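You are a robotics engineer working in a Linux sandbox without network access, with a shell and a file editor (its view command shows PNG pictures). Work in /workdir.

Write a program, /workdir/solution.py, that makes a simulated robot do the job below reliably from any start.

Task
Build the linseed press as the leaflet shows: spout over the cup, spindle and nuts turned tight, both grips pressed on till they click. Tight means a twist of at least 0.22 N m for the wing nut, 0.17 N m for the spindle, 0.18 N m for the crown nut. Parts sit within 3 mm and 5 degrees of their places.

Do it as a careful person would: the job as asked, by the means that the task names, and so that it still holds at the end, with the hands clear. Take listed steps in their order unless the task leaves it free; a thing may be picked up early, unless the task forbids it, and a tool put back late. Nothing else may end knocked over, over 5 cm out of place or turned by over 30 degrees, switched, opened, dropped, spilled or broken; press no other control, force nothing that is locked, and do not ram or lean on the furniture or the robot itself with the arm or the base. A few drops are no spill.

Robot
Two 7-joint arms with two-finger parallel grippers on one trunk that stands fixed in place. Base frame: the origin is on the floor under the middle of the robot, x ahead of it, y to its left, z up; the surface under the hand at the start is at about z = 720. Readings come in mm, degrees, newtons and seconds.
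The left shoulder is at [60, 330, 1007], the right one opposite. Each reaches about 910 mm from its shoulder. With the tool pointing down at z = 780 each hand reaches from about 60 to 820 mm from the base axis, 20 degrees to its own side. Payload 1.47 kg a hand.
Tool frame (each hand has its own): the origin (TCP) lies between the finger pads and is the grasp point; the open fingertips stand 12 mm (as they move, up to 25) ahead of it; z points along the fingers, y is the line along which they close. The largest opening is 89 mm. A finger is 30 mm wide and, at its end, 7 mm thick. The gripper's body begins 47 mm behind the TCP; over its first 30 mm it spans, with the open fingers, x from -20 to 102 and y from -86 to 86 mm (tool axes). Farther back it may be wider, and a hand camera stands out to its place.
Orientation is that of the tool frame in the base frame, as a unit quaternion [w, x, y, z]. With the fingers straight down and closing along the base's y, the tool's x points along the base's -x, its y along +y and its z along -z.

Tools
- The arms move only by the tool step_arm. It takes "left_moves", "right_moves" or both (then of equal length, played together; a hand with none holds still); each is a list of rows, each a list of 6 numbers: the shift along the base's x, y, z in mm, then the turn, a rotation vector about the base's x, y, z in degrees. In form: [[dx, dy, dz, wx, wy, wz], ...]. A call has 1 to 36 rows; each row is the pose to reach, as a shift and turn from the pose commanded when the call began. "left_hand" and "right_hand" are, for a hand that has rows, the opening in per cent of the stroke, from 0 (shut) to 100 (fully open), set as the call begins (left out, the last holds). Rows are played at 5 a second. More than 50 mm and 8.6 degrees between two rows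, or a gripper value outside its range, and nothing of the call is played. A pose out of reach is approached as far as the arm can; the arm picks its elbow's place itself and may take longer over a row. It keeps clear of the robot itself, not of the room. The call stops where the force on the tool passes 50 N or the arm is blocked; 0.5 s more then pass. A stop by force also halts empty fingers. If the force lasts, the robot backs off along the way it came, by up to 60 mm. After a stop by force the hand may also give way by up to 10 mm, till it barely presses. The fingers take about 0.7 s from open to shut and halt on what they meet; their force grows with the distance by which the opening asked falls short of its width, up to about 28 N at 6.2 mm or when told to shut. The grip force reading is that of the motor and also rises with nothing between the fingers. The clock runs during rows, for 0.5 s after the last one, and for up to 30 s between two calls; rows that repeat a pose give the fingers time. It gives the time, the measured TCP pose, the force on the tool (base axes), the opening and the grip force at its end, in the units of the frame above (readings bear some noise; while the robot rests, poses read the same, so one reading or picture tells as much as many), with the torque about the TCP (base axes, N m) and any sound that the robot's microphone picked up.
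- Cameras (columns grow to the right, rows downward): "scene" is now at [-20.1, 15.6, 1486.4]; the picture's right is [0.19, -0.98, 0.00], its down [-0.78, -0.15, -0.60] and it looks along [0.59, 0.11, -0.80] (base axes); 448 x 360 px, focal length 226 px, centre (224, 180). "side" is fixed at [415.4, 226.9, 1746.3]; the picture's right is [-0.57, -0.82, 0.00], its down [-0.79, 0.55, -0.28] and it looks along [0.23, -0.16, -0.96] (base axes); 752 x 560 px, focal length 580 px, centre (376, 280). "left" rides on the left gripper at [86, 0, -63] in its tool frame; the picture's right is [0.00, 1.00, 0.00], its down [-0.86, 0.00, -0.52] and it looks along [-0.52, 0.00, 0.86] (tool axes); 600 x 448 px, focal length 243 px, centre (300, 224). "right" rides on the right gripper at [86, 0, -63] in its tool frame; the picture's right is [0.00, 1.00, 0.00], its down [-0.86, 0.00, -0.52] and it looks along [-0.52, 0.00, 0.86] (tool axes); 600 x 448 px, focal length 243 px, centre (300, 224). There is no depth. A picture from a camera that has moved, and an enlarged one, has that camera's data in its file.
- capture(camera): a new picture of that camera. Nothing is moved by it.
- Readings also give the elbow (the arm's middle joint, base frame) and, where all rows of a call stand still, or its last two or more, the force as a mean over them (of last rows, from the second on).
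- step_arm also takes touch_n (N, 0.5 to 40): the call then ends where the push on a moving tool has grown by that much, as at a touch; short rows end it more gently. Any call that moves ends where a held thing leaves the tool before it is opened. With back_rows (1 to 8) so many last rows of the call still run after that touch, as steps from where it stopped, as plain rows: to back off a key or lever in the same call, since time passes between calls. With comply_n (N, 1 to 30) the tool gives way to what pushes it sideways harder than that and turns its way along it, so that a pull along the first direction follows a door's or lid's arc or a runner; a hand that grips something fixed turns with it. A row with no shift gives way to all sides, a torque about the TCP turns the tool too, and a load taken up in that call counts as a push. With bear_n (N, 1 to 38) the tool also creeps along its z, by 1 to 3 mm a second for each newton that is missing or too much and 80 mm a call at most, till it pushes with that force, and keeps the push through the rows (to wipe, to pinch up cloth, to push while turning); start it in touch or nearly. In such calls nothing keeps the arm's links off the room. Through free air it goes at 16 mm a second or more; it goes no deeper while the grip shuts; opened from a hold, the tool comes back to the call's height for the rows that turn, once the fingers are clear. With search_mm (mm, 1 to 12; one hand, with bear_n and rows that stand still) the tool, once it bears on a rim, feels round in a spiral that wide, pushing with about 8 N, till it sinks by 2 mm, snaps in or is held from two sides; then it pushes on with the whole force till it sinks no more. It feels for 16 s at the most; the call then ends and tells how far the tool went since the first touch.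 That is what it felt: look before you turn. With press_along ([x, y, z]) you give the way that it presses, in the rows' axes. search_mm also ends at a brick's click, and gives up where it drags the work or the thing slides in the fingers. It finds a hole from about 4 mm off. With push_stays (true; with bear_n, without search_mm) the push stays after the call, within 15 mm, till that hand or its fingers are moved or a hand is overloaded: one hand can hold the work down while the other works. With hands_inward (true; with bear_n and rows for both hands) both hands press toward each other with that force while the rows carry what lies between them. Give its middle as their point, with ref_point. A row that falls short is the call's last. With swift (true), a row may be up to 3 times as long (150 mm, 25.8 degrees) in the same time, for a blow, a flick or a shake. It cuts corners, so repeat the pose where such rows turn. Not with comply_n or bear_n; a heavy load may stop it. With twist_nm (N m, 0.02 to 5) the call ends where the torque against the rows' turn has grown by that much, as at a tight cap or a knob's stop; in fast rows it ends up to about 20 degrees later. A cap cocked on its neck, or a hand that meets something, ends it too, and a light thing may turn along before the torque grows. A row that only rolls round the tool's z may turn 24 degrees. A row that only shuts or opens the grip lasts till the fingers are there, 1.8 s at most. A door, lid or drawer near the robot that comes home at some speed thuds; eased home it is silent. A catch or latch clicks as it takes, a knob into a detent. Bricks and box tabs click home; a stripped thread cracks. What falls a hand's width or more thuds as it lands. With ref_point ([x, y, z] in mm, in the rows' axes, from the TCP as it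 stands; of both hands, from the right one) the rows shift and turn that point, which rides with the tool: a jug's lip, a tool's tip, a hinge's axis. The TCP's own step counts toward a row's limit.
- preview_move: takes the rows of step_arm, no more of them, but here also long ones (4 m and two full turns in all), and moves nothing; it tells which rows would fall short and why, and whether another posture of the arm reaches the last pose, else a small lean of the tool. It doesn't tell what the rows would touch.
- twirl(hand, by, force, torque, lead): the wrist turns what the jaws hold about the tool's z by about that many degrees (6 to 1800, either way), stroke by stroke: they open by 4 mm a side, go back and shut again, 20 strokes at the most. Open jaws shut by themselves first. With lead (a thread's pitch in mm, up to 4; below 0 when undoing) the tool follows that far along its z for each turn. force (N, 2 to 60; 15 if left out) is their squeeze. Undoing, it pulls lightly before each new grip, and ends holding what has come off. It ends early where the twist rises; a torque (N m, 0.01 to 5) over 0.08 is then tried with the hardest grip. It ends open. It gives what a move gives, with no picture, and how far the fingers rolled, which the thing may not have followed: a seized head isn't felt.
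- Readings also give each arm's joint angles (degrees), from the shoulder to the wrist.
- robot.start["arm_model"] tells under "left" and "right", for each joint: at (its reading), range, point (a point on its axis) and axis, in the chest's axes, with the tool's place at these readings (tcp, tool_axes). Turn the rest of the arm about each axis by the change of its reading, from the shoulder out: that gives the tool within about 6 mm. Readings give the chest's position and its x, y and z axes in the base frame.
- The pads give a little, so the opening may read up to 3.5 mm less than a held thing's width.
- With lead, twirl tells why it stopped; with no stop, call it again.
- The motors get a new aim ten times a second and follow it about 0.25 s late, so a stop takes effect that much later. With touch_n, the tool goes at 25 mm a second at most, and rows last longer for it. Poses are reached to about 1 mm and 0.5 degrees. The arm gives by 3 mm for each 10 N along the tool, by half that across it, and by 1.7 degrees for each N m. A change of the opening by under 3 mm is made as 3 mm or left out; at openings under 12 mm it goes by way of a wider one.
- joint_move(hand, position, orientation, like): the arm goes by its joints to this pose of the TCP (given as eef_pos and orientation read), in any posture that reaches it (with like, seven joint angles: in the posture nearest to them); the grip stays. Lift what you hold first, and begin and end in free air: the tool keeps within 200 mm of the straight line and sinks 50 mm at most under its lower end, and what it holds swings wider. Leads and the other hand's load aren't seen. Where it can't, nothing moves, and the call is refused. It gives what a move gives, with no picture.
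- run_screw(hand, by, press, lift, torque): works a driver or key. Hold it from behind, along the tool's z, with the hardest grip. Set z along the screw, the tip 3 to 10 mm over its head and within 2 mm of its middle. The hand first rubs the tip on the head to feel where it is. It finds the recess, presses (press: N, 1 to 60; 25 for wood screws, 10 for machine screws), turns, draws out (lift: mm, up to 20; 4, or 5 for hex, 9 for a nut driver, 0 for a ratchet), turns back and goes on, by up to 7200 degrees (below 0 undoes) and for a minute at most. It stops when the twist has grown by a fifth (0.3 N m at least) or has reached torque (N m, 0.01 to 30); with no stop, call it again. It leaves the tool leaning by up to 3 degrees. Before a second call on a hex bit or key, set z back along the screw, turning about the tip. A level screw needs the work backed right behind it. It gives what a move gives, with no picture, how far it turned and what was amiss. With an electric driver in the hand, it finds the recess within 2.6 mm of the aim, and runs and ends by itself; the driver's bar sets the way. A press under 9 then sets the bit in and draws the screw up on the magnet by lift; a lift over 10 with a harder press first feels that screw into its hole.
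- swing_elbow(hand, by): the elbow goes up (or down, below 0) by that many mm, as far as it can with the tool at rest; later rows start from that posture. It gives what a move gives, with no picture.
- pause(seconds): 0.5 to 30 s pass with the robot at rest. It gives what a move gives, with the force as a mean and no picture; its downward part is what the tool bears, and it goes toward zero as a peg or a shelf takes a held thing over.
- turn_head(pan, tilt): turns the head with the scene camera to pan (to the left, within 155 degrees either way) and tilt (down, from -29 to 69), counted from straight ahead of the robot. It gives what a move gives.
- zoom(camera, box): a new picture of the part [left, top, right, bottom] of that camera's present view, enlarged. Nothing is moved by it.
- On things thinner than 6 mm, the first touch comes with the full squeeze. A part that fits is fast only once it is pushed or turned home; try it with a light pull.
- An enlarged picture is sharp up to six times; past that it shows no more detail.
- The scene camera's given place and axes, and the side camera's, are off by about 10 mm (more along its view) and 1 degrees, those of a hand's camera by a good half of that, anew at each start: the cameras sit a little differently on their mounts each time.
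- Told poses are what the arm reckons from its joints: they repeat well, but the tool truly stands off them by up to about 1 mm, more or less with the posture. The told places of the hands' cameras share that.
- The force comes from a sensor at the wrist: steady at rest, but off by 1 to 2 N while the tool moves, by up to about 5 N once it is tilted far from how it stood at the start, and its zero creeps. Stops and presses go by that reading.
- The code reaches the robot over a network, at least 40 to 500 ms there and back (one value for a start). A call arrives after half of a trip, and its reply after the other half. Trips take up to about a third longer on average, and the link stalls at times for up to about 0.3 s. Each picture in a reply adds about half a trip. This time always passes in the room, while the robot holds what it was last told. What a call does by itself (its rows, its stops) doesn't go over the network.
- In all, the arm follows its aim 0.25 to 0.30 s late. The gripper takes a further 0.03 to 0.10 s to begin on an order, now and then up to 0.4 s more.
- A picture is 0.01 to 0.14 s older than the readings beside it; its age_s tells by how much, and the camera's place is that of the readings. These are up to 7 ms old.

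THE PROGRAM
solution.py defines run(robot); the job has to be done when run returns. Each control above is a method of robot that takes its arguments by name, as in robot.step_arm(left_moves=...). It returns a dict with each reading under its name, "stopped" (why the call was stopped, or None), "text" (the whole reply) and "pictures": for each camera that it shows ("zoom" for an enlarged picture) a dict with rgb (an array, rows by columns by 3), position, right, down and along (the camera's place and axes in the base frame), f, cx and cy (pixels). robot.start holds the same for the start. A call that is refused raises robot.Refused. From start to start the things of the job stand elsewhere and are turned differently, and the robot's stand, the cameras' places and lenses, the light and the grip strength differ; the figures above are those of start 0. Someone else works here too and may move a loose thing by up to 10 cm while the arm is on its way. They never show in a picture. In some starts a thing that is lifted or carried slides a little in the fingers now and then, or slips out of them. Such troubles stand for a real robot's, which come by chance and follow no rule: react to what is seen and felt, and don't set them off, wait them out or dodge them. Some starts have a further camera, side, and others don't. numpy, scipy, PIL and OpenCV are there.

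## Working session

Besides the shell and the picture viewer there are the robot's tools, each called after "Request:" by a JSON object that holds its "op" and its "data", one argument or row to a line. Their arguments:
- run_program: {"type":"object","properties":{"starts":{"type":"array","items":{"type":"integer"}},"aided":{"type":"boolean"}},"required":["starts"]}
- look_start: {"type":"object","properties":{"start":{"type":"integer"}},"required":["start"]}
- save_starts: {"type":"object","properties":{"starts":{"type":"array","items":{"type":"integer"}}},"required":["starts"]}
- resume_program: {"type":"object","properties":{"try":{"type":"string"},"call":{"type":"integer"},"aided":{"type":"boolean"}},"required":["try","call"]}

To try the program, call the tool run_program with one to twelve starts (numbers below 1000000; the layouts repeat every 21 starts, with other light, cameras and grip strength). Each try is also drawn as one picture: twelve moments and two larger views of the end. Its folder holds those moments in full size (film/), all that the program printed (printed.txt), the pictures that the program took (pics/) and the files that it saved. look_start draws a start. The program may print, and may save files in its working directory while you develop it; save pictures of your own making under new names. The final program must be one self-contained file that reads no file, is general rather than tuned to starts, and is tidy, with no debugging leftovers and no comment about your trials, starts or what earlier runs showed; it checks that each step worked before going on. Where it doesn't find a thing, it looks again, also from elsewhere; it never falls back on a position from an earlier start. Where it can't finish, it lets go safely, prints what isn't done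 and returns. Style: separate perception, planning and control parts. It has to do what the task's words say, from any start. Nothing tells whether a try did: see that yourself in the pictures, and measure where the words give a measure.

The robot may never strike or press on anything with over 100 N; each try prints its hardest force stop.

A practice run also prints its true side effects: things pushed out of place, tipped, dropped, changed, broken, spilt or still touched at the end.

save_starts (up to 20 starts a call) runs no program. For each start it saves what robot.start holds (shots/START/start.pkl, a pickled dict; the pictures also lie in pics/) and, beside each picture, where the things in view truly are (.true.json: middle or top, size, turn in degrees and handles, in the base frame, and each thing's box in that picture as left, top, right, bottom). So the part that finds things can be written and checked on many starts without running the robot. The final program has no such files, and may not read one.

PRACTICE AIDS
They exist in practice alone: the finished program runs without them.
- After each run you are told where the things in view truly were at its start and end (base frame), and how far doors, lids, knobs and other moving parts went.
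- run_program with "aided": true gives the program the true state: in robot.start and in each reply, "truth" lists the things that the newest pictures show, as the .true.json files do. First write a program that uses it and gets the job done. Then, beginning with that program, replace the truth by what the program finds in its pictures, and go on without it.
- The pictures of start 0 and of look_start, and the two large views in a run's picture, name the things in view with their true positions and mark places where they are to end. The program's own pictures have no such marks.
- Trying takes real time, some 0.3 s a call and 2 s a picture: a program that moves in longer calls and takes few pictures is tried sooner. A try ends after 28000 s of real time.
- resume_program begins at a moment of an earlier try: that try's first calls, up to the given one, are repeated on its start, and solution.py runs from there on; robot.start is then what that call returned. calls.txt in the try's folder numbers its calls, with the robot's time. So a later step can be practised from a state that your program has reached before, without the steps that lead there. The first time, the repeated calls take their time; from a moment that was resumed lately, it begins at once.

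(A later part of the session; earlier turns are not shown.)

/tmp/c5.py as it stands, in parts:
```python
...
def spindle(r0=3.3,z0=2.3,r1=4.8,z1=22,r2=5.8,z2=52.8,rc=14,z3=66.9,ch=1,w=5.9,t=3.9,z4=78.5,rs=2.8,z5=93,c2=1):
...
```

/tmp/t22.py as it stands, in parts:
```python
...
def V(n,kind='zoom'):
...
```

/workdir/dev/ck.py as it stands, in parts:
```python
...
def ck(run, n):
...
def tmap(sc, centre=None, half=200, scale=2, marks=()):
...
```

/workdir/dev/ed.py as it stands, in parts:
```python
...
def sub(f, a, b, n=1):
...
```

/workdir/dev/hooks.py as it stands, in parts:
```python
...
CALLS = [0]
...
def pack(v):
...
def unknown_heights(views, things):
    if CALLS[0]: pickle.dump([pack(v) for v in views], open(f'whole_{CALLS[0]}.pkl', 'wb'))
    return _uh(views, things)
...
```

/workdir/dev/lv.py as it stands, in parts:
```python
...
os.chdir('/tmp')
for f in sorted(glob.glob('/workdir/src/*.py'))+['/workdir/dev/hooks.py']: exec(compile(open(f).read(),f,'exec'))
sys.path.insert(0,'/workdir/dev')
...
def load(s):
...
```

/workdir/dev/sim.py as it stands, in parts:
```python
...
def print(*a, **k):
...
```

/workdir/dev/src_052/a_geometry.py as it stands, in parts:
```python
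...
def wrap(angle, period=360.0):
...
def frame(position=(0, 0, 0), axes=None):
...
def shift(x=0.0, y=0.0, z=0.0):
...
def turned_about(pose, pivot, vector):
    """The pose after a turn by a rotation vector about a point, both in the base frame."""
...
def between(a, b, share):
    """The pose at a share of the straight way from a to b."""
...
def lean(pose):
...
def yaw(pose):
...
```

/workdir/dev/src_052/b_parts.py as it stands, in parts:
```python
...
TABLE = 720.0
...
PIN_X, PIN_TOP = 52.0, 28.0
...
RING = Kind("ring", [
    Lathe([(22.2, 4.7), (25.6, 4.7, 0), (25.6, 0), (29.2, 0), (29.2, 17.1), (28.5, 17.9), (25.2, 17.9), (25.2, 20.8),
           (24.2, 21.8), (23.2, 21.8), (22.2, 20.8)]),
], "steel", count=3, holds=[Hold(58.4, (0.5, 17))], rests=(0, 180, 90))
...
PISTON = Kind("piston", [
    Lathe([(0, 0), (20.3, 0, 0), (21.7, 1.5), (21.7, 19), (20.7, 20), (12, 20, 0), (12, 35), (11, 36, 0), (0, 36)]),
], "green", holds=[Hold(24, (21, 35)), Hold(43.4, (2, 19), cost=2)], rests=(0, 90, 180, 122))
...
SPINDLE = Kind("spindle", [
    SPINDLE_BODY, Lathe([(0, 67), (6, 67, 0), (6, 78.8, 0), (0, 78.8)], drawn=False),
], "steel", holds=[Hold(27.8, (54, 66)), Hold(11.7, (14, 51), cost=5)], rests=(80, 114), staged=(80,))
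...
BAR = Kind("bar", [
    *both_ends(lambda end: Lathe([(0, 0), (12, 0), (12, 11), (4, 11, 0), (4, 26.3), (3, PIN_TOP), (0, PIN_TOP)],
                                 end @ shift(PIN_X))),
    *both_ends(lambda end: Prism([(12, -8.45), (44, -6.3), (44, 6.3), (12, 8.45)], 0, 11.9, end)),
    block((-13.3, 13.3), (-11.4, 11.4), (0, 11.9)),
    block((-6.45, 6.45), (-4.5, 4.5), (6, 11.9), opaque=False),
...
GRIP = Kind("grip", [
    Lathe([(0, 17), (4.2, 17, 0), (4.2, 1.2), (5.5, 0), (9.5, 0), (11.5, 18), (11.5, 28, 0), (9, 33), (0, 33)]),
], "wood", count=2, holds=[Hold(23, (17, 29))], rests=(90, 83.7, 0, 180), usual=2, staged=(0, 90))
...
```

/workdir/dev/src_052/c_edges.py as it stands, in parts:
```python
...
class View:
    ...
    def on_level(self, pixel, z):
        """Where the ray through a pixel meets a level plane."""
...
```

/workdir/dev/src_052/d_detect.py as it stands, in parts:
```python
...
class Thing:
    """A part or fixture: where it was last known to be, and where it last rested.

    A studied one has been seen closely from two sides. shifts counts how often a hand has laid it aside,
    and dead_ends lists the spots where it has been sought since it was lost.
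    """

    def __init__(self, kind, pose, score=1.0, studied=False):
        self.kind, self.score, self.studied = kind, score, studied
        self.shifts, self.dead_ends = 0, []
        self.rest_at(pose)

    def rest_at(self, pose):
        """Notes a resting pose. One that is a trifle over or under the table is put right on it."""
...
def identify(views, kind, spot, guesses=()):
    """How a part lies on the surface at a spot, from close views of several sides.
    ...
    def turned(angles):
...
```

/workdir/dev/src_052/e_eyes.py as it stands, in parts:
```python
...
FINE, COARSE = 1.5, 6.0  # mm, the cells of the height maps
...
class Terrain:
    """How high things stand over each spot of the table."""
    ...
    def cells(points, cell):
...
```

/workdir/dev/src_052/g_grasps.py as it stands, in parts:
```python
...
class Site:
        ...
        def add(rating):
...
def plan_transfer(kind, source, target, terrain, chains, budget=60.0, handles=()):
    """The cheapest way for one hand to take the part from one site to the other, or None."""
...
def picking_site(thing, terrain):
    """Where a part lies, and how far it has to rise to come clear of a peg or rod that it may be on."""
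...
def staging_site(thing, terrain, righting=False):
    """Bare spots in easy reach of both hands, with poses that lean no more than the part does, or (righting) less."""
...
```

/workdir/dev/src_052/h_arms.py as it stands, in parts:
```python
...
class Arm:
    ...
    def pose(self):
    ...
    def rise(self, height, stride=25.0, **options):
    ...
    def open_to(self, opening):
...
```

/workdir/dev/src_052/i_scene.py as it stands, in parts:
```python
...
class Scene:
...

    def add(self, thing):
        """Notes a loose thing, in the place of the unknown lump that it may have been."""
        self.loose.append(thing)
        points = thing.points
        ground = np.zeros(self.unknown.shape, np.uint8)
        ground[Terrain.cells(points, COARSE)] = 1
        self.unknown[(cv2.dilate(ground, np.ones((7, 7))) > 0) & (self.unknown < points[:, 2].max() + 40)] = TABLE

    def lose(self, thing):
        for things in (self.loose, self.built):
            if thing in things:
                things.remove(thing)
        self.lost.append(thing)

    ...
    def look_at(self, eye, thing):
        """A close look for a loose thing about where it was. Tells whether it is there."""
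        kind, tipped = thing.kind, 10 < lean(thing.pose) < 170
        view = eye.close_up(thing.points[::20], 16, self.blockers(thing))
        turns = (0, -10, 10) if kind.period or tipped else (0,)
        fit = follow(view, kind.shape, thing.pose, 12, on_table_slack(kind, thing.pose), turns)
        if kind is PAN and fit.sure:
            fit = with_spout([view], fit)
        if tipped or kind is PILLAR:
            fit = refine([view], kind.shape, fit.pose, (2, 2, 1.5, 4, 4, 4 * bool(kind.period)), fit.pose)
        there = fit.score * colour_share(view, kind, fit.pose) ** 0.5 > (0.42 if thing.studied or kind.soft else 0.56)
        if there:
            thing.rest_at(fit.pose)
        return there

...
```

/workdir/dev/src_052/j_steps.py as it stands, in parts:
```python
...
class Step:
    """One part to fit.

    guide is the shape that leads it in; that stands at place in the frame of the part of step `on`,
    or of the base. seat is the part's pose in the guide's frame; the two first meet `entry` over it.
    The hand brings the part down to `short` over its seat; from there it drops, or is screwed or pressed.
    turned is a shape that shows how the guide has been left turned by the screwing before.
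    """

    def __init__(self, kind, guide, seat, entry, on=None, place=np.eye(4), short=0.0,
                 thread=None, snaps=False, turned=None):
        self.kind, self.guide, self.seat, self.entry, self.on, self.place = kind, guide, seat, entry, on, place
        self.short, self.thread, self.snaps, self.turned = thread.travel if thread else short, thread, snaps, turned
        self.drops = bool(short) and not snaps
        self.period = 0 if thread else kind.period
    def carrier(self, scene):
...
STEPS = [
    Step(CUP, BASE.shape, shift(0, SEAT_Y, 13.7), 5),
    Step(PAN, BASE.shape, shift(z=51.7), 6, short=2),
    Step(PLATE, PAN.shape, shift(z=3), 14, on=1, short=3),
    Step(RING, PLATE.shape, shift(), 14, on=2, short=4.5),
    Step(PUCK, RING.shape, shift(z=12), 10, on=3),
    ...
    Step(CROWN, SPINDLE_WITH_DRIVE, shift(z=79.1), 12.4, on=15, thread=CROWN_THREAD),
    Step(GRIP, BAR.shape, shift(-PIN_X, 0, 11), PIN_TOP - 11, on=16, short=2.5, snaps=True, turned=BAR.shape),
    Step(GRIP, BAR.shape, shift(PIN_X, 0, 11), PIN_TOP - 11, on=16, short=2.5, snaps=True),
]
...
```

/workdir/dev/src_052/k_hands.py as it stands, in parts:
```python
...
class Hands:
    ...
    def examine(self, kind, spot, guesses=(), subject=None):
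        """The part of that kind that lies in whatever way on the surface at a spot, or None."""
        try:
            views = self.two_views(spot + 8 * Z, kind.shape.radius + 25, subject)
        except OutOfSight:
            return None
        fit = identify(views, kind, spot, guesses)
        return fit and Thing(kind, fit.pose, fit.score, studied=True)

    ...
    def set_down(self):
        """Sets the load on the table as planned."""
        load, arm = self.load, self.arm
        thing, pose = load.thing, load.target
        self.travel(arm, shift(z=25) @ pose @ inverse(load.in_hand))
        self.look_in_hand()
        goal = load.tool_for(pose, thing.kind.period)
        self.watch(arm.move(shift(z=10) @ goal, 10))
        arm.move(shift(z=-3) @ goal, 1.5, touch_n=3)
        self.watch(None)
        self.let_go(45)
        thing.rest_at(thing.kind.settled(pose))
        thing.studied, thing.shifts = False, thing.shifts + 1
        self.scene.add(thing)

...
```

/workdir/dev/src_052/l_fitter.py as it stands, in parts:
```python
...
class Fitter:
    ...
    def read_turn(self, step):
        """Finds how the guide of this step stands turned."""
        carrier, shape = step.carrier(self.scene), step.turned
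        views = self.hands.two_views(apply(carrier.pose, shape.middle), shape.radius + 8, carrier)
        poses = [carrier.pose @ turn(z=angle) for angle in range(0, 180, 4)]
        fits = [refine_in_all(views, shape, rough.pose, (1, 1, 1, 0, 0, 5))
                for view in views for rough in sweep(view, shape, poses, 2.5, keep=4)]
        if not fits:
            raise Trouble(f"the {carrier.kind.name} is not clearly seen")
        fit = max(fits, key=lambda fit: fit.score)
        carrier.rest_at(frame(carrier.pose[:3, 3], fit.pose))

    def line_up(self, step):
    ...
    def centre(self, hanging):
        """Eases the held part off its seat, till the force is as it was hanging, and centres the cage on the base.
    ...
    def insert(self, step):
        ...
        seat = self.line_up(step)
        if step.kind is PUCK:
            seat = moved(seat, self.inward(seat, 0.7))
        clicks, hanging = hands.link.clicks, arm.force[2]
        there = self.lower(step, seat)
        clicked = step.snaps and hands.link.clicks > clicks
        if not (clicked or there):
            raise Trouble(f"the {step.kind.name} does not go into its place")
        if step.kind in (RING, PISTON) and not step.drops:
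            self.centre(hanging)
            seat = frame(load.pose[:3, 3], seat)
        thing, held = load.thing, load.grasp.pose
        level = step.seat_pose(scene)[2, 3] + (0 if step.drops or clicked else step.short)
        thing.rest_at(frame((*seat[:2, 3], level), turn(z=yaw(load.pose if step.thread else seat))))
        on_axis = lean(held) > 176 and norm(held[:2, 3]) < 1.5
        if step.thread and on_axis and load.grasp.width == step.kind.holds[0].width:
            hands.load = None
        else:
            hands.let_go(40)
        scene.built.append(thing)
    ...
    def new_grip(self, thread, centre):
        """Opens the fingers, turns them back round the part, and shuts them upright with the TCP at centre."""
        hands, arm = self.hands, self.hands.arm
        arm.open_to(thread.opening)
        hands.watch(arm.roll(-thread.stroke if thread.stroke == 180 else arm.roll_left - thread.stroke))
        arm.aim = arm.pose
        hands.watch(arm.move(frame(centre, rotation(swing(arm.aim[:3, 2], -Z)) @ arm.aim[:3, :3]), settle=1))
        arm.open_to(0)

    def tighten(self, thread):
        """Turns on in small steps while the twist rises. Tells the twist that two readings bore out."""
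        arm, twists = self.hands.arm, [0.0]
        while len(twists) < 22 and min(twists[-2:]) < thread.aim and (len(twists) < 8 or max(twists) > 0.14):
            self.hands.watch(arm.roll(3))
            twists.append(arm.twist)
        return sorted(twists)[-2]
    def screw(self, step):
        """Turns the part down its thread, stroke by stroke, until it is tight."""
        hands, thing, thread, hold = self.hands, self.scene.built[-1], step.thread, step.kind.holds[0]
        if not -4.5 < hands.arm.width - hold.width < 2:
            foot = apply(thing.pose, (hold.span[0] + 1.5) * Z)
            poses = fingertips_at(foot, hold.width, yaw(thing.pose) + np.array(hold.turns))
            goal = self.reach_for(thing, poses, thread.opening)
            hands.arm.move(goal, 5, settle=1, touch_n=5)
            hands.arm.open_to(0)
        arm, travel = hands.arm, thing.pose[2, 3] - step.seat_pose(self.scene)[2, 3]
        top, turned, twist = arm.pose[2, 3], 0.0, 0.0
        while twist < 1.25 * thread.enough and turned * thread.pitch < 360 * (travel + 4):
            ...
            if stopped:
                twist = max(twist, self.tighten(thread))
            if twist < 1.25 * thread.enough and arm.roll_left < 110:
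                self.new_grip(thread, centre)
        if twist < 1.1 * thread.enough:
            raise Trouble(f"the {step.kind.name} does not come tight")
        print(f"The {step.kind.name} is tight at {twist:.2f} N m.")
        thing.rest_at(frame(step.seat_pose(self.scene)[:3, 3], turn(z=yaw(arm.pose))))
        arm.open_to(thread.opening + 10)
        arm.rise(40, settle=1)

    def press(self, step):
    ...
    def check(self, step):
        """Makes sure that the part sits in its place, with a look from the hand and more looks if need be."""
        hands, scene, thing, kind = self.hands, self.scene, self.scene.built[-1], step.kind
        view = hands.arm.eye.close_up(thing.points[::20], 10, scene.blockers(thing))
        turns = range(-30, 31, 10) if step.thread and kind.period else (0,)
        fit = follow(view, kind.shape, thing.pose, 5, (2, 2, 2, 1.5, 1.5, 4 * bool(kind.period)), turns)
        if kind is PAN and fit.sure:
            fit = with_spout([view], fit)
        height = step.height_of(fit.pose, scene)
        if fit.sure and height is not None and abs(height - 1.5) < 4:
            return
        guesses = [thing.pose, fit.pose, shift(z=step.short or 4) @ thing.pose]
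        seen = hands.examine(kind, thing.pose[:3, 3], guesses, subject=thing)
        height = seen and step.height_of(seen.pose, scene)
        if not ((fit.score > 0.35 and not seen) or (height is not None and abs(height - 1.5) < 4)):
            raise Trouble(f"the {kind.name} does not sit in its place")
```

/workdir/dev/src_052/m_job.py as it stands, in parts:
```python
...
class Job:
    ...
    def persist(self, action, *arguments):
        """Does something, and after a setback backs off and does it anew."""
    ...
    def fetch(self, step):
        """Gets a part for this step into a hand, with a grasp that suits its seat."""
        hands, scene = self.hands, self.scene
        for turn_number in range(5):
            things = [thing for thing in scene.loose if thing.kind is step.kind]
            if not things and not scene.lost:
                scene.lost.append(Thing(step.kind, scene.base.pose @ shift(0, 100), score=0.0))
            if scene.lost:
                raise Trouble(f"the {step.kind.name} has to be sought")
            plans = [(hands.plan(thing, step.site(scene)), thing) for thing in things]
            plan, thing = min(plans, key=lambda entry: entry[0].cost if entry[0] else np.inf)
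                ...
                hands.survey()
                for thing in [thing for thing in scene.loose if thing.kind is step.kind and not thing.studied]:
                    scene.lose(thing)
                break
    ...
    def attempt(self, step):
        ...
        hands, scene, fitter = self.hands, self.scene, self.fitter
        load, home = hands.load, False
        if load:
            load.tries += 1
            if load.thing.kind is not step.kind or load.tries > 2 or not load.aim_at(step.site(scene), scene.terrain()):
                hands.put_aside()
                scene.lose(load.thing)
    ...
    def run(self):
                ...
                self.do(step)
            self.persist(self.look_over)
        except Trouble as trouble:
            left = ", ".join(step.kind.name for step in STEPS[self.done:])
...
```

```bash
cd /workdir && cat src/h_arms.py; cat dev/ed.py
```

```text
# =============================================================================
# Control: the arms
# =============================================================================

class Trouble(Exception):
    """A step did not go as planned; the job looks again and tries anew."""


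class OutOfSight(Trouble):
    """No camera can be brought to see a spot."""


class Slip(Trouble):
    """A part has left the fingers."""


class Link:
    """The robot, with the newest readings that it sent and the number of clicks that it has heard."""

    def __init__(self, robot):
        self.robot, self.readings, self.clicks = robot, robot.start, 0

    def call(self, control, **arguments):
        try:
            self.readings = getattr(self.robot, control)(**arguments)
        except self.robot.Refused as refusal:
            raise Trouble(f"{control} was refused: {refusal}") from refusal
        self.clicks += bool(re.search("heard:.*(click|snap)", self.readings["text"]))
        return self.readings


class Arm:
    """One arm with its hand and camera."""

    def __init__(self, link, side):
        self.link, self.side = link, side
        self.chain = Chain(link.robot.start, side)
        self.eye = Eye(link.robot, self)
        self.aim = self.pose

    def reading(self, name):
        return np.array(self.link.readings[f"{self.side}_{name}"], float)

    @property
    def pose(self):
        return frame(self.reading("eef_pos"), Rotation.from_quat(np.roll(self.reading("orientation"), -1)).as_matrix())

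    @property
    def width(self):
        return float(self.reading("gripper_width"))

    @property
    def force(self):
        return self.reading("contact_force")

    @property
    def twist(self):
        """The torque that holds the tool back from turning clockwise, seen from above."""
        return float(self.reading("moment")[2])

    @contextlib.contextmanager
    def trying(self, pose):
        """Makes later plans shun a pose if the way to it ends in trouble."""
        try:
            yield
        except Trouble as trouble:
            if not isinstance(trouble, Slip):
                self.chain.shunned.append(pose)
            raise

    def act(self, control, aim=None, **arguments):
        """Makes a call that moves this arm towards aim. Tells why it was stopped, or None."""
        reply = self.link.call(control, **arguments)
        fell_short = aim is not None and "out of reach" in reply["text"]
        self.aim = self.pose if reply["stopped"] or fell_short or aim is None else aim
        if fell_short and max(distance(self.pose, aim)) > 4:
            return reply["stopped"] or "the arm does not reach that far"
        return reply["stopped"]

    def play(self, rows, opening=None, **options):
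        """Plays rows of shifts and turns."""
        rows = np.round(rows, 3)
        options[f"{self.side}_moves"] = rows.tolist()
        if opening is not None:
            options[f"{self.side}_hand"] = float(np.clip(100 * opening / STROKE, 0, 100))
        aim = frame(self.aim[:3, 3] + rows[-1, :3], rotation(rows[-1, 3:]) @ self.aim[:3, :3])
        return self.act("step_arm", None if "bear_n" in options else aim, **options)

    def move(self, goal, stride=35.0, settle=0, **options):
        """Goes straight to a pose, by at most stride in each row, and rests there for `settle` rows."""
        while True:
            way = np.append(goal[:3, 3] - self.aim[:3, 3], rotation_vector(goal @ inverse(self.aim)))
            count = int(max(norm(way[:3]) / stride, norm(way[3:]) / 7.5)) + 1
            shares = np.minimum(np.arange(1, count + settle + 1) / count, 1)
            stopped = self.play(np.outer(shares, way)[:36], **options)
            if stopped or count <= 36:
                return stopped

    def rise(self, height, stride=25.0, **options):
        return self.move(moved(self.aim, height * Z), stride, **options)

    @property
    def roll_left(self):
        """How far the wrist can still turn clockwise, seen from above, with some to spare."""
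        return 140 - self.chain.roll_sense * float(self.reading("joint angles")[6])

    def roll(self, angle, sink=0.0, stride=18.0, **options):
        """Turns clockwise, seen from above, about the tool's own axis."""
        count, way = int(abs(angle) / stride) + 1, [0, 0, -sink, *(angle * self.aim[:3, 2])]
        return self.play(np.outer(np.arange(1, count + 1) / count, way), **options)

    def open_to(self, opening):
        return self.play(np.zeros((1, 6)), opening)

    def shut_on(self, width):
        """Shuts the fingers. Tells whether they have met something of that width."""
        self.open_to(0)
        return -4.5 < self.width - width < 2

    def shut_slowly(self):
        """Shuts the fingers in small steps, as long as they press on nothing. Tells whether they got shut."""
        for opening in [*np.arange(self.width - 10, 12, -10), 0]:
            self.open_to(opening)
            if self.width > opening + 6 or norm(self.force) > 14:
                break
        return norm(self.force) <= 14

    def pinch(self, width):
        """Takes something soft of that width with a few newtons, closing in small steps. Tells whether it is felt."""
        for squeeze in (1.9, 2.9, 3.9):
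            for gap in (6.2, 3.1, 0):
                self.play(np.zeros((3, 6)), width - squeeze + gap)
            if self.reading("gripper_force") > 0.9:
                return self.width - width < 2
        return False

    def swing(self, goal, angles, splits=2):
        """Goes by the joints, in two halves where the whole way is refused."""
        quaternion = np.roll(Rotation.from_matrix(goal[:3, :3]).as_quat(), 1)
        try:
            return self.act("joint_move", goal, hand=self.side, position=goal[:3, 3].tolist(),
                            orientation=quaternion.tolist(), like=angles.tolist())
        except Trouble:
            if not splits:
                raise
        half = (self.reading("joint angles") + angles) / 2
        return (self.swing(self.chain.forward(half[None])[0][0], half, splits - 1)
                or self.swing(goal, angles, splits - 1))

    def swing_to(self, goal):
        return self.swing(goal, self.chain.solve([goal])[0][0])
import os
os.chdir('/workdir')
def sub(f, a, b, n=1):
    import glob
    f = glob.glob(f'src/{f}*.py')[0] if '/' not in f else f
    s = open(f).read(); assert s.count(a) >= 1, (f, a); assert n != 1 or s.count(a) == 1, ('many', f, a)
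    open(f, 'w').write(s.replace(a, b))
def between(f, a, b, new):
    import glob
    f = glob.glob(f'src/{f}*.py')[0] if '/' not in f else f
    s = open(f).read(); i = s.index(a); j = s.index(b, i + 1) if b else len(s)
    open(f, 'w').write(s[:i] + new + s[j:])
```

```bash
cd /workdir && cat > /tmp/e1.py <<'EOF'
exec(open('/workdir/dev/ed.py').read())
sub('d_', '''    A studied one has been seen closely from two sides. shifts counts how often a hand has laid it aside,
    and dead_ends lists the spots where it has been sought since it was lost.
''', '''    studies holds the close views in which it was identified as it lies. shifts counts how often a hand has
    laid it aside, and dead_ends lists the spots where it has been sought since it was lost.
''')
sub('d_', '''score=1.0, studied=False):
        self.kind, self.score, self.studied = kind, score, studied''', '''score=1.0, studies=()):
        self.kind, self.score, self.studies = kind, score, studies''')
sub('i_', 'thing.studied or', 'thing.studies or')
sub('k_', 'fit.score, studied=True)', 'fit.score, views)')
sub('k_', 'thing.studied, thing.shifts = False,', 'thing.studies, thing.shifts = (),')
sub('m_', 'not thing.studied]', 'not thing.studies]')
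between('i_', '    def add(self, thing):', '    def lose(', '''    def add(self, thing):
        """Notes a loose thing. The unknown lumps round it may have been itself, and stay only if studies show them."""
        self.loose.append(thing)
        points = thing.points
        ground = np.zeros(self.unknown.shape, np.uint8)
        ground[Terrain.cells(points, COARSE)] = 1
        near = (cv2.dilate(ground, np.ones((7, 7))) > 0) & (self.unknown < points[:, 2].max() + 40)
        shown = np.where(ground, TABLE, unknown_heights(thing.studies, ()) if thing.studies else TABLE)
        self.unknown[near] = np.minimum(self.unknown, shown)[near]

''')
sub('j_', '''PIN_TOP - 11, on=16, short=2.5, snaps=True, turned=BAR.shape),
    Step(GRIP, BAR.shape, shift(PIN_X, 0, 11), PIN_TOP - 11, on=16, short=2.5, snaps=True),''', '''PIN_TOP - 11, on=16, short=2.5, snaps=True, turned=BAR.shape)
      for x in (-PIN_X, PIN_X)],''')
sub('j_', '    Step(GRIP, BAR.shape, shift(-PIN_X, 0, 11)', '    *[Step(GRIP, BAR.shape, shift(x, 0, 11)')
sub('j_', 'turned is a shape that shows how the guide has been left turned by the screwing before.', 'turned is a shape that shows how the guide has been left turned by the work before.')
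sub('l_', '"""Finds how the guide of this step stands turned."""', '"""Finds how the guide of this step stands turned, along with all that is fitted onto it."""')
sub('l_', '''        fit = max(fits, key=lambda fit: fit.score)
        carrier.rest_at(frame(carrier.pose[:3, 3], fit.pose))
''', '''        angle = wrap(yaw(max(fits, key=lambda fit: fit.score).pose) - yaw(carrier.pose), 180)
        for thing in self.scene.built[step.on:]:
            thing.rest_at(turned_about(thing.pose, carrier.pose[:3, 3], angle * Z))
''')
sub('l_', '''        if step.kind in (RING, PISTON) and not step.drops:
            self.centre(hanging)
            seat = frame(load.pose[:3, 3], seat)
''', '''        in_cage = step.kind in (RING, PISTON) and not step.drops
        if in_cage:
            self.centre(hanging)
        if in_cage or step.snaps:
            seat = frame(load.pose[:3, 3], seat)
''')
sub('l_', '''        hands, thing, thread, hold = self.hands, self.scene.built[-1], step.thread, step.kind.holds[0]
''', '''        hands, thing, thread, hold = self.hands, self.scene.built[STEPS.index(step)], step.thread, step.kind.holds[0]
''')
sub('l_', '''        arm.open_to(thread.opening + 10)
        arm.rise(40, settle=1)
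''', '''        arm.open_to(thread.opening)
        arm.rise(40)
        arm.open_to(thread.opening + 10)

    def retighten(self):
        """Fitting a grip can push the bar back, which loosens the spindle. The crown nut then turns it tight again."""
        scene, crown, grip = self.scene, STEPS[-3], STEPS[-1]
        self.read_turn(grip)
        if wrap(yaw(grip.carrier(scene).pose) - yaw(crown.carrier(scene).pose), 180) > 2:
            self.screw(crown)
            self.read_turn(grip)
''')
sub('l_', '''            return
        guesses = [thing.pose, fit.pose''', '''            return
        if step.snaps:
            self.read_turn(step)
        guesses = [thing.pose, fit.pose''')
sub('m_', '''        load, home = hands.load, False
        if load:
''', '''        load, home = hands.load, False
        if step.snaps and (load or scene.lost):
            fitter.read_turn(step)
        if load:
''')
sub('m_', '''            self.persist(self.look_over)
''', '''            self.persist(self.fitter.retighten)
            self.persist(self.look_over)
''')
sub('dev/hooks.py', "    if CALLS[0]: pickle.dump([pack(v) for v in views], open(f'whole_", "    if CALLS[0] and things: pickle.dump([pack(v) for v in views], open(f'whole_")
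EOF
python3 /tmp/e1.py; grep -n "def wrap" -A4 src/a_geometry.py; grep -n "def turned_about" -A5 src/a_geometry.py; awk 'length>120' src/*.py; grep -n studied dev/*.py
cat > /tmp/t23.py <<'EOF'
exec(open('/tmp/t22.py').read().split("if __name__")[0])
run='052_start429'
sc,ch,dd=ck('046_start219',562)
sc.loose=[t for t in sc.loose if t.kind is not SPINDLE]
views=[V(674),V(677)]
spot=views[0].on_level((290,230),730); print(spot)
fit=identify(views,SPINDLE,np.append(spot[:2],720)); print(fit.score,fit.pose.round(2), lean(fit.pose))
th=Thing(SPINDLE,fit.pose,fit.score,views)
pickle.dump(fit.pose,open('/tmp/sp.pkl','wb'))
ims=[]
for mode in ('none','old','new'):
    s2=copy.deepcopy(sc); s2.base,s2.built=sc.base,sc.built; s2.loose=list(sc.loose)
    th.studies=views if mode=='new' else ()
    if mode=='none': s2.loose.append(th)
    else: s2.add(th)
    ims.append(tmap(s2,th.middle,120,3))
    terrain=s2.terrain(th)
    for nm,site in (('seat',STEPS[15].site(s2)),('stage',staging_site(th,terrain))):
        p=plan_transfer(SPINDLE,picking_site(th,terrain),site,terrain,ch)
        print(mode,nm,p and (p.side,round(p.cost,1),p.grasp.width,p.grasp.pose[:3,3].round(),round(180-lean(p.source@p.grasp.pose)),p.pick_opening))
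    for f in (drag,rake):
        h=f(th,s2.terrain,ch); print(mode,f.__name__,h and (h.side,h.pose[:3,3].round(),h.opening,h.way.round()))
cv2.imwrite('/tmp/m.png',np.hstack(ims))
EOF
python3 /tmp/t23.py
```

```text
34:def wrap(angle, period=360.0):
35-    return (angle + period / 2) % period - period / 2
36-
37-
38-def bearing(v):
97:def turned_about(pose, pivot, vector):
98-    """The pose after a turn by a rotation vector about a point, both in the base frame."""
99-    matrix = rotation(vector)
100-    return frame(pivot + matrix @ (pose[:3, 3] - pivot), matrix @ pose[:3, :3])
101-
102-
dev/solution_043.py:908:    A studied one has been seen closely from two sides. shifts counts how often a hand has laid it aside,
dev/solution_043.py:912:    def __init__(self, kind, pose, score=1.0, studied=False):
dev/solution_043.py:913:        self.kind, self.score, self.studied = kind, score, studied
dev/solution_043.py:2039:        there = fit.score * colour_share(view, kind, fit.pose) ** 0.5 > (0.42 if thing.studied or kind.soft else 0.56)
dev/solution_043.py:2383:        return fit and Thing(kind, fit.pose, fit.score, studied=True)
dev/solution_043.py:2503:        thing.studied, thing.shifts = False, thing.shifts + 1
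dev/solution_043.py:2874:                for thing in [thing for thing in scene.loose if thing.kind is step.kind and not thing.studied]:
dev/solution_052.py:910:    A studied one has been seen closely from two sides. shifts counts how often a hand has laid it aside,
dev/solution_052.py:914:    def __init__(self, kind, pose, score=1.0, studied=False):
dev/solution_052.py:915:        self.kind, self.score, self.studied = kind, score, studied
dev/solution_052.py:2082:        there = fit.score * colour_share(view, kind, fit.pose) ** 0.5 > (0.42 if thing.studied or kind.soft else 0.56)
dev/solution_052.py:2427:        return fit and Thing(kind, fit.pose, fit.score, studied=True)
dev/solution_052.py:2547:        thing.studied, thing.shifts = False, thing.shifts + 1
dev/solution_052.py:2925:                for thing in [thing for thing in scene.loose if thing.kind is step.kind and not thing.studied]:
dev/solution_052.py:2931:        """One try at a step. A part that does not go in as it is held is laid aside and studied anew."""
[ 648.47 -291.16  730.  ]
0.5653555075840768 [[  -0.48   -0.18    0.86  603.04]
 [   0.88   -0.1     0.46 -314.28]
 [   0.01    0.98    0.21  722.37]
 [   0.      0.      0.      1.  ]] 78.14014930453996
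none seat None
none stage ('right', np.float64(20.7), 27.8, array([15.,  0., 67.]), 12, np.float64(34.8))
none drag ('right', array([ 656., -290.,  756.]), 88.8, array([-69.,  72.,  -0.]))
none rake ('right', array([ 647., -317.,  764.]), 0, array([12., 99., -0.]))
old seat None
old stage ('right', np.float64(19.0), 27.8, array([-15.,   0.,  63.]), 12, np.float64(43.8))
old drag ('right', array([ 654., -287.,  752.]), np.float64(43.8), array([-100.,   -6.,   -0.]))
old rake ('right', array([ 689., -273.,  762.]), 0, array([-100.,   -6.,   -0.]))
new seat None
new stage ('right', np.float64(19.0), 27.8, array([-15.,   0.,  63.]), 12, np.float64(43.8))
new drag ('right', array([ 654., -287.,  752.]), np.float64(43.8), array([-93.,  36.,  -0.]))
new rake ('right', array([ 647., -317.,  764.]), 0, array([12., 99., -0.]))
```

```bash
cd /workdir && wc -l src/*.py && cat mk && ls dev | head -80
```

```text
   306 src/a_geometry.py
   196 src/b_parts.py
   274 src/c_edges.py
   329 src/d_detect.py
   133 src/e_eyes.py
   274 src/f_planning.py
   280 src/g_grasps.py
   153 src/h_arms.py
   159 src/i_scene.py
   117 src/j_steps.py
   378 src/k_hands.py
   250 src/l_fitter.py
   200 src/m_job.py
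  3049 total
#!/bin/bash
# usage: mk '{"until":3}'  -> dev build;  mk final -> final build
cd /workdir
if [ "$1" = final ]; then cat src/*.py > solution.py; else echo "${1:-{\}}" > dev/cfg.json; cat src/*.py dev/hooks.py dev/run.py > solution.py; fi
python3 -m py_compile solution.py && rm -rf __pycache__
c4.py
cands.py
cb.pkl
cfg.json
ck.py
col.py
dv.py
e4.py
e5.py
ed.py
expo.py
f1.py
f3.py
fing.pkl
fing2.pkl
g0.py
hooks.py
ih.py
last.py
logged.py
lv.py
mon.sh
mont.py
peek.py
pics.py
pm.py
pp.py
r1.py
refs.pkl
refs.py
run.py
sim.py
simall
solution_043.py
solution_052.py
src_038
src_040
src_042
src_046
src_052
st.py
surv.py
sv.py
tumble.py
w1.py
w2.py
w3.py
x.py
xl.py
zv.py
```

```bash
cd /workdir && cat src/i_scene.py && cat src/m_job.py
```

```text
# =============================================================================
# Perception: what is known of the table, kept up to date
# =============================================================================

BENCH_LOW, BENCH_HIGH = np.array([210.0, -620.0]), np.array([1020.0, 620.0])


class Scene:
    """The base with the parts built onto it, the things that lie about, and the unknown rest.

    lost lists the parts that have to be sought.
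    """

    def __init__(self):
        self.base = None
        self.built = []
        self.loose = []
        self.lost = []
        self.unknown = np.full(np.round((MAP_HIGH - MAP_LOW) / COARSE).astype(int), TABLE + TALLEST, np.float32)

    @property
    def things(self):
        return [self.base] * bool(self.base) + self.built + self.loose

    def terrain(self, *without):
        """The heights of all things; a lost part counts both where it last was and where it last rested."""
        ghosts = [apply(pose, thing.kind.shape.surface) for thing in self.lost for pose in (thing.pose, thing.rested)]
        return Terrain(self.unknown, ghosts + [thing.points for thing in self.things if thing not in without])

    def blockers(self, *without):
        return [(thing.kind.shape, thing.pose) for thing in self.things if thing not in without]

    def missing(self):
        """How many things of each kind are not accounted for."""
        counts = {kind: kind.count - sum(thing.kind is kind for thing in self.things) for kind in KINDS}
        return {kind: count for kind, count in counts.items() if count > 0}

    def add(self, thing):
        """Notes a loose thing. The unknown lumps round it may have been itself, and stay only if studies show them."""
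        self.loose.append(thing)
        points = thing.points
        ground = np.zeros(self.unknown.shape, np.uint8)
        ground[Terrain.cells(points, COARSE)] = 1
        near = (cv2.dilate(ground, np.ones((7, 7))) > 0) & (self.unknown < points[:, 2].max() + 40)
        shown = np.where(ground, TABLE, unknown_heights(thing.studies, ()) if thing.studies else TABLE)
        self.unknown[near] = np.minimum(self.unknown, shown)[near]

    def lose(self, thing):
        for things in (self.loose, self.built):
            if thing in things:
                things.remove(thing)
        self.lost.append(thing)

    def move_base(self, pose):
        before = self.base.pose
        self.base.rest_at(pose)
        for thing in self.built:
            thing.rest_at(self.base.pose @ inverse(before) @ thing.pose)

    def is_cluttered(self, spot):
        return self.unknown[Terrain.cells(spot, COARSE)] > TABLE

    def score_in(self, views, thing):
        """How well the best of the views bears a thing out, or None if none of them has it in sight."""
        scores = []
        for view in views:
            if view.shows(apply(thing.pose, thing.kind.shape.corners)).all():
                piece = view.around(thing.points[::20], 25)
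                piece.blockers = view.blockers[:1] + self.blockers(thing)
                if piece.hidden(thing.points[::40]).mean() < 0.4:
                    scores.append(refine([piece], thing.kind.shape, thing.pose, (2, 2, 1, 0, 0, 0)).score)
        return max(scores, default=None)

    def candidates(self, view, kinds, tumbled=False):
        """What could be parts of these kinds, apart from the known things.

        Glare falsifies colours, so once the kit has been looked over, a very good match in form alone counts too.
        """
        view.blockers[1:] = self.blockers()
        labels = colours(view)
        things = sight(view, labels, kinds, BENCH_LOW, BENCH_HIGH, tumbled)
        bare = np.isin(labels, [COLOURS.index(name) for name in BARE])
        for kind in kinds if self.base else ():
            tinted = np.where(bare, labels, COLOURS.index(kind.colour)).astype(np.uint8)
            things += [thing for thing in sight(view, tinted, [kind], BENCH_LOW, BENCH_HIGH)
                       if thing.score > 0.75 and not any(
                           other.kind is kind and norm(other.middle - thing.middle) < 5 for other in things)]
        return things

    def take_stock(self, views, except_for=None, least=0.4):
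        """Forgets the things that are gone from their places, and adds the missing ones that the views show."""
        self.loose = [thing for thing in self.loose if (self.score_in(views, thing) or 1) > 0.42]
        wanted = {kind: count for kind, count in self.missing().items() if kind is not except_for}
        candidates = [thing for view in views for thing in self.candidates(view, list(wanted))]
        for thing in choose(candidates, wanted, self.things, least):
            if thing.kind is BASE:
                self.base = thing
            else:
                self.add(thing)
            if thing.kind is RACK:
                pillars = [Thing(PILLAR, thing.pose @ shift(x, 0, RACK_TOP)) for x in (-RACK_PEG_X, RACK_PEG_X)]
                pillars.sort(key=lambda pillar: -(self.score_in(views, pillar) or 0))
                self.loose += pillars[:self.missing().get(PILLAR, 0)]

    def hints(self, views, lost):
        """The spots at which the views show something like a lost part, likeliest first."""
        found, kind = [], lost.kind
        for view in views:
            found += [(8 * (0.65 - thing.score), np.append(thing.middle[:2], TABLE))
                      for thing in self.candidates(view, [kind], tumbled=True) if thing.score > 0.4]
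            found += [(cost, spot) for cost, spot in strays(view, kind, self.things)
                      if np.all(np.clip(spot[:2], BENCH_LOW, BENCH_HIGH) == spot[:2])]

        def doubt(entry):
            cost, spot = entry
            cost += 1.5 * sum(norm(spot - other) < 20 for other in lost.dead_ends)
            if lost.convincing:
                return cost + 2 * self.is_cluttered(spot) + norm((spot - lost.middle)[:2]) / 250
            return cost + norm((spot - self.base.middle)[:2]) / 250

        spots = []
        for _, spot in sorted(found, key=doubt):
            if all(norm(spot - other) > 20 for other in spots):
                spots.append(spot)
        return spots

    def look_at(self, eye, thing):
        """A close look for a loose thing about where it was. Tells whether it is there."""
        kind, tipped = thing.kind, 10 < lean(thing.pose) < 170
        view = eye.close_up(thing.points[::20], 16, self.blockers(thing))
        turns = (0, -10, 10) if kind.period or tipped else (0,)
        fit = follow(view, kind.shape, thing.pose, 12, on_table_slack(kind, thing.pose), turns)
        if kind is PAN and fit.sure:
            fit = with_spout([view], fit)
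        if tipped or kind is PILLAR:
            fit = refine([view], kind.shape, fit.pose, (2, 2, 1.5, 4, 4, 4 * bool(kind.period)), fit.pose)
        there = fit.score * colour_share(view, kind, fit.pose) ** 0.5 > (0.42 if thing.studies or kind.soft else 0.56)
        if there:
            thing.rest_at(fit.pose)
        return there

    def look_at_press(self, eye, blockers, trust=0.3):
        """Follows the base if it is well in sight. False if it is not about where it was.

        Of a small difference, only the trusted share is taken over.
        """
        points = self.base.points[::200]
        if eye.share_in_view(points) < 0.6:
            return True
        view = eye.close_up(points, 15, self.blockers(self.base) + blockers)
        fit = refine([view], BASE.shape, self.base.pose, (3, 3, 0.7, 0, 0, 1.5))
        if fit.score < 0.6:
            fit = follow(view, BASE.shape, self.base.pose, 20, (3, 3, 0.7, 0, 0, 2), range(-9, 10, 3))
        length, angle = distance(fit.pose, self.base.pose)
        if fit.points > 250 and fit.score > 0.62:
            self.move_base(between(self.base.pose, fit.pose, 1 if length > 4.5 or angle > 2.5 else trust))
        return fit.points <= 250 or fit.sure


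# =============================================================================
# Control: the job
# =============================================================================

ATTEMPTS = 9  # for each step
HAULS = 7  # for each step
PLAIN_SCORE = 0.62  # from here on a part is plain to see
SETBACKS = (Trouble, ValueError, IndexError, cv2.error)  # the last three come of pictures with nothing to fit to


class Job:
    """Goes through the leaflet step by step, and looks and tries again after any trouble."""

    def __init__(self, robot):
        self.hands = Hands(robot)
        self.scene = self.hands.scene
        self.fitter = Fitter(self.hands)
        self.shifts_left = collections.Counter({kind: 4 for kind in KINDS})
        self.hauls = collections.Counter()
        self.done = 0

    def persist(self, action, *arguments):
        """Does something, and after a setback backs off and does it anew."""
        for attempt in range(ATTEMPTS):
            try:
                if attempt:
                    self.hands.back_off()
                return action(*arguments)
            except SETBACKS as setback:
                if attempt == ATTEMPTS - 1:
                    raise Trouble(setback) from setback
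                print(f"Trying again: {setback}.")

    def find_lost(self, step):
        """Seeks what has slipped or is gone. The part for this step may be on its guide."""
        hands, scene = self.hands, self.scene
        while scene.lost and not hands.load:
            lost, seat, thing = scene.lost[0], step.seat_pose(scene), None
            kind = lost.kind
            if kind is step.kind and norm((lost.middle - seat[:3, 3])[:2]) < 25:
                guesses = [shift(z=height) @ seat @ turn(z=angle) for height in {0, step.short / 2, step.short}
                           for angle in range(0, kind.period if step.thread and kind.period else 1, 15)]
                thing = hands.examine(kind, seat[:3, 3], guesses)
            thing = thing or hands.seek(lost)
            scene.lost.pop(0)
            height = thing and step.height_of(thing.pose, scene)
            if kind is step.kind and height is not None and -4 < height < (0 if step.drops else step.short) + 5.5:
                thing.rest_at(frame(seat[:3, 3] + max(height - 1, 0) * Z * bool(step.thread or step.snaps),
                                    turn(z=yaw(thing.pose if step.thread else seat))))
                scene.built.append(thing)
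            elif thing:
                scene.add(thing)

    def free(self, things):
        """Does something to make one of these parts easier to take. Tells whether there was anything to do."""
        hands, scene = self.hands, self.scene
        tipped = [thing for thing in things if thing.shifts and lean(thing.pose) > thing.kind.staged[0] + 15]
        things = [thing for thing in things if thing.shifts < 4]
        if any(hands.move_aside(thing, righting=True) for thing in tipped) or any(map(hands.move_aside, things)):
            return True
        for thing in things:
            others = sorted((other for other in scene.loose if other is not thing and other.kind.holds),
                            key=lambda other: norm(other.middle - thing.middle) - other.kind.shape.radius)
            if hands.staging_plan(thing, others):
                needless = []
                for other in reversed(others[:6]):
                    rest = [some for some in others if some is not other and some not in needless]
                    needless += [other] * bool(hands.staging_plan(thing, rest))
                if any(hands.move_aside(other) for other in others[:6] if other not in needless):
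                    return True
        self.hauls[self.done] += 1
        return self.hauls[self.done] <= HAULS and any(map(hands.draw_near, things))

    def fetch(self, step):
        """Gets a part for this step into a hand, with a grasp that suits its seat."""
        hands, scene = self.hands, self.scene
        for turn_number in range(5):
            things = [thing for thing in scene.loose if thing.kind is step.kind]
            if not things and not scene.lost:
                scene.lost.append(Thing(step.kind, scene.base.pose @ shift(0, 100), score=0.0))
            if scene.lost:
                raise Trouble(f"the {step.kind.name} has to be sought")
            plans = [(hands.plan(thing, step.site(scene)), thing) for thing in things]
            plan, thing = min(plans, key=lambda entry: entry[0].cost if entry[0] else np.inf)
            easy = plan and (turn_number or plan.cost < 23 + 0.05 * lean(thing.pose))
            if easy or (plan and not hands.move_aside(thing)):
                return hands.take(thing, plan)
            if not plan and not self.free(things):
                hands.survey()
                for thing in [thing for thing in scene.loose if thing.kind is step.kind and not thing.studies]:
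                    scene.lose(thing)
                break
        raise Trouble(f"there is no way to take the {step.kind.name}")

    def attempt(self, step):
        """One try at a step. A part that does not go in as it is held is laid aside and studied anew."""
        hands, scene, fitter = self.hands, self.scene, self.fitter
        load, home = hands.load, False
        if step.snaps and (load or scene.lost):
            fitter.read_turn(step)
        if load:
            load.tries += 1
            if load.thing.kind is not step.kind or load.tries > 2 or not load.aim_at(step.site(scene), scene.terrain()):
                hands.put_aside()
                scene.lose(load.thing)
        self.find_lost(step)
        if len(scene.built) == self.done:
            if not hands.load:
                self.make_room()
                if step.turned:
                    fitter.read_turn(step)
                self.fetch(step)
            home = fitter.insert(step)
        try:
            if step.thread:
                fitter.screw(step)
            elif step.snaps and not home:
                fitter.press(step)
            fitter.check(step)
        except Trouble:
            scene.lose(scene.built[-1])
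            raise

    def do(self, step):
        self.persist(self.attempt, step)
        self.done += 1
        for chain in self.hands.chains.values():
            chain.shunned.clear()

    def prepare(self):
        """Takes stock of the kit. What is not plain to see at first gets a second look before it is believed."""
        views = self.hands.survey(least=PLAIN_SCORE)
        if self.scene.missing():
            self.scene.take_stock(views + self.hands.survey(least=PLAIN_SCORE))
        if not self.scene.base:
            raise Trouble("the base is nowhere to be seen")

    def draw_base_near(self):
        """Draws the base a little nearer if a rod stands out of reach, past no loose part."""
        hands, scene = self.hands, self.scene
        if hands.load:
            hands.put_aside()
        self.find_lost(STEPS[0])
        plan = base_haul(scene, hands.chains)
        if plan:
            swept = Terrain(scene.unknown, [scene.base.points + share * plan.way for share in (0.5, 1)])
            for thing in [thing for thing in scene.loose if swept.room(thing.points[::10] + 14 * Z, 12).min() < 0]:
                if thing.kind.holds:
                    hands.move_aside(thing)
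            hands.haul(scene.base, plan)
            hands.find_press()

    def make_room(self):
        """Moves the parts that the press would hem in, as far as they can be got at by now."""
        things = hemmed_in(self.scene, self.hands.chains, [kind for kind in KINDS if self.shifts_left[kind] > 0])
        self.shifts_left = collections.Counter({thing.kind: self.shifts_left[thing.kind] for thing in things})
        for thing in things:
            self.shifts_left[thing.kind] -= self.hands.move_aside(thing) or self.hands.draw_near(thing)

    def look_over(self):
        """Looks at the finished press from two sides, and names the parts that are in sight but not in their places."""
        scene = self.scene
        views = self.hands.two_views(scene.base.pose[:3, 3] + 120 * Z, 170, scene.base)
        amiss = [thing.kind.name for thing in scene.built if (scene.score_in(views, thing) or 1) < 0.35]
        print("Not seen in place at the end: " + ", ".join(amiss) if amiss else "The press is built.")

    def clear_off(self):
        """Lets go safely of anything held and takes both hands away."""
        hands = self.hands
        if hands.load:
            hands.put_aside()
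        hands.park(hands.arm)
        for arm in hands.arms.values():
            hands.park(arm)

    def run(self):
        try:
            if not self.scene.base:
                self.persist(self.prepare)
            if not self.done:
                self.persist(self.draw_base_near)
            for step in STEPS[self.done:]:
                self.do(step)
            self.persist(self.fitter.retighten)
            self.persist(self.look_over)
        except Trouble as trouble:
            left = ", ".join(step.kind.name for step in STEPS[self.done:])
            print(f"Stopped because {trouble}. Not fitted: {left or 'nothing'}.")
            with contextlib.suppress(*SETBACKS):
                self.hands.back_off()
        try:
            self.persist(self.clear_off)
        except Trouble as trouble:
            print(f"The hands could not be taken away because {trouble}.")


def run(robot):
    Job(robot).run()
```

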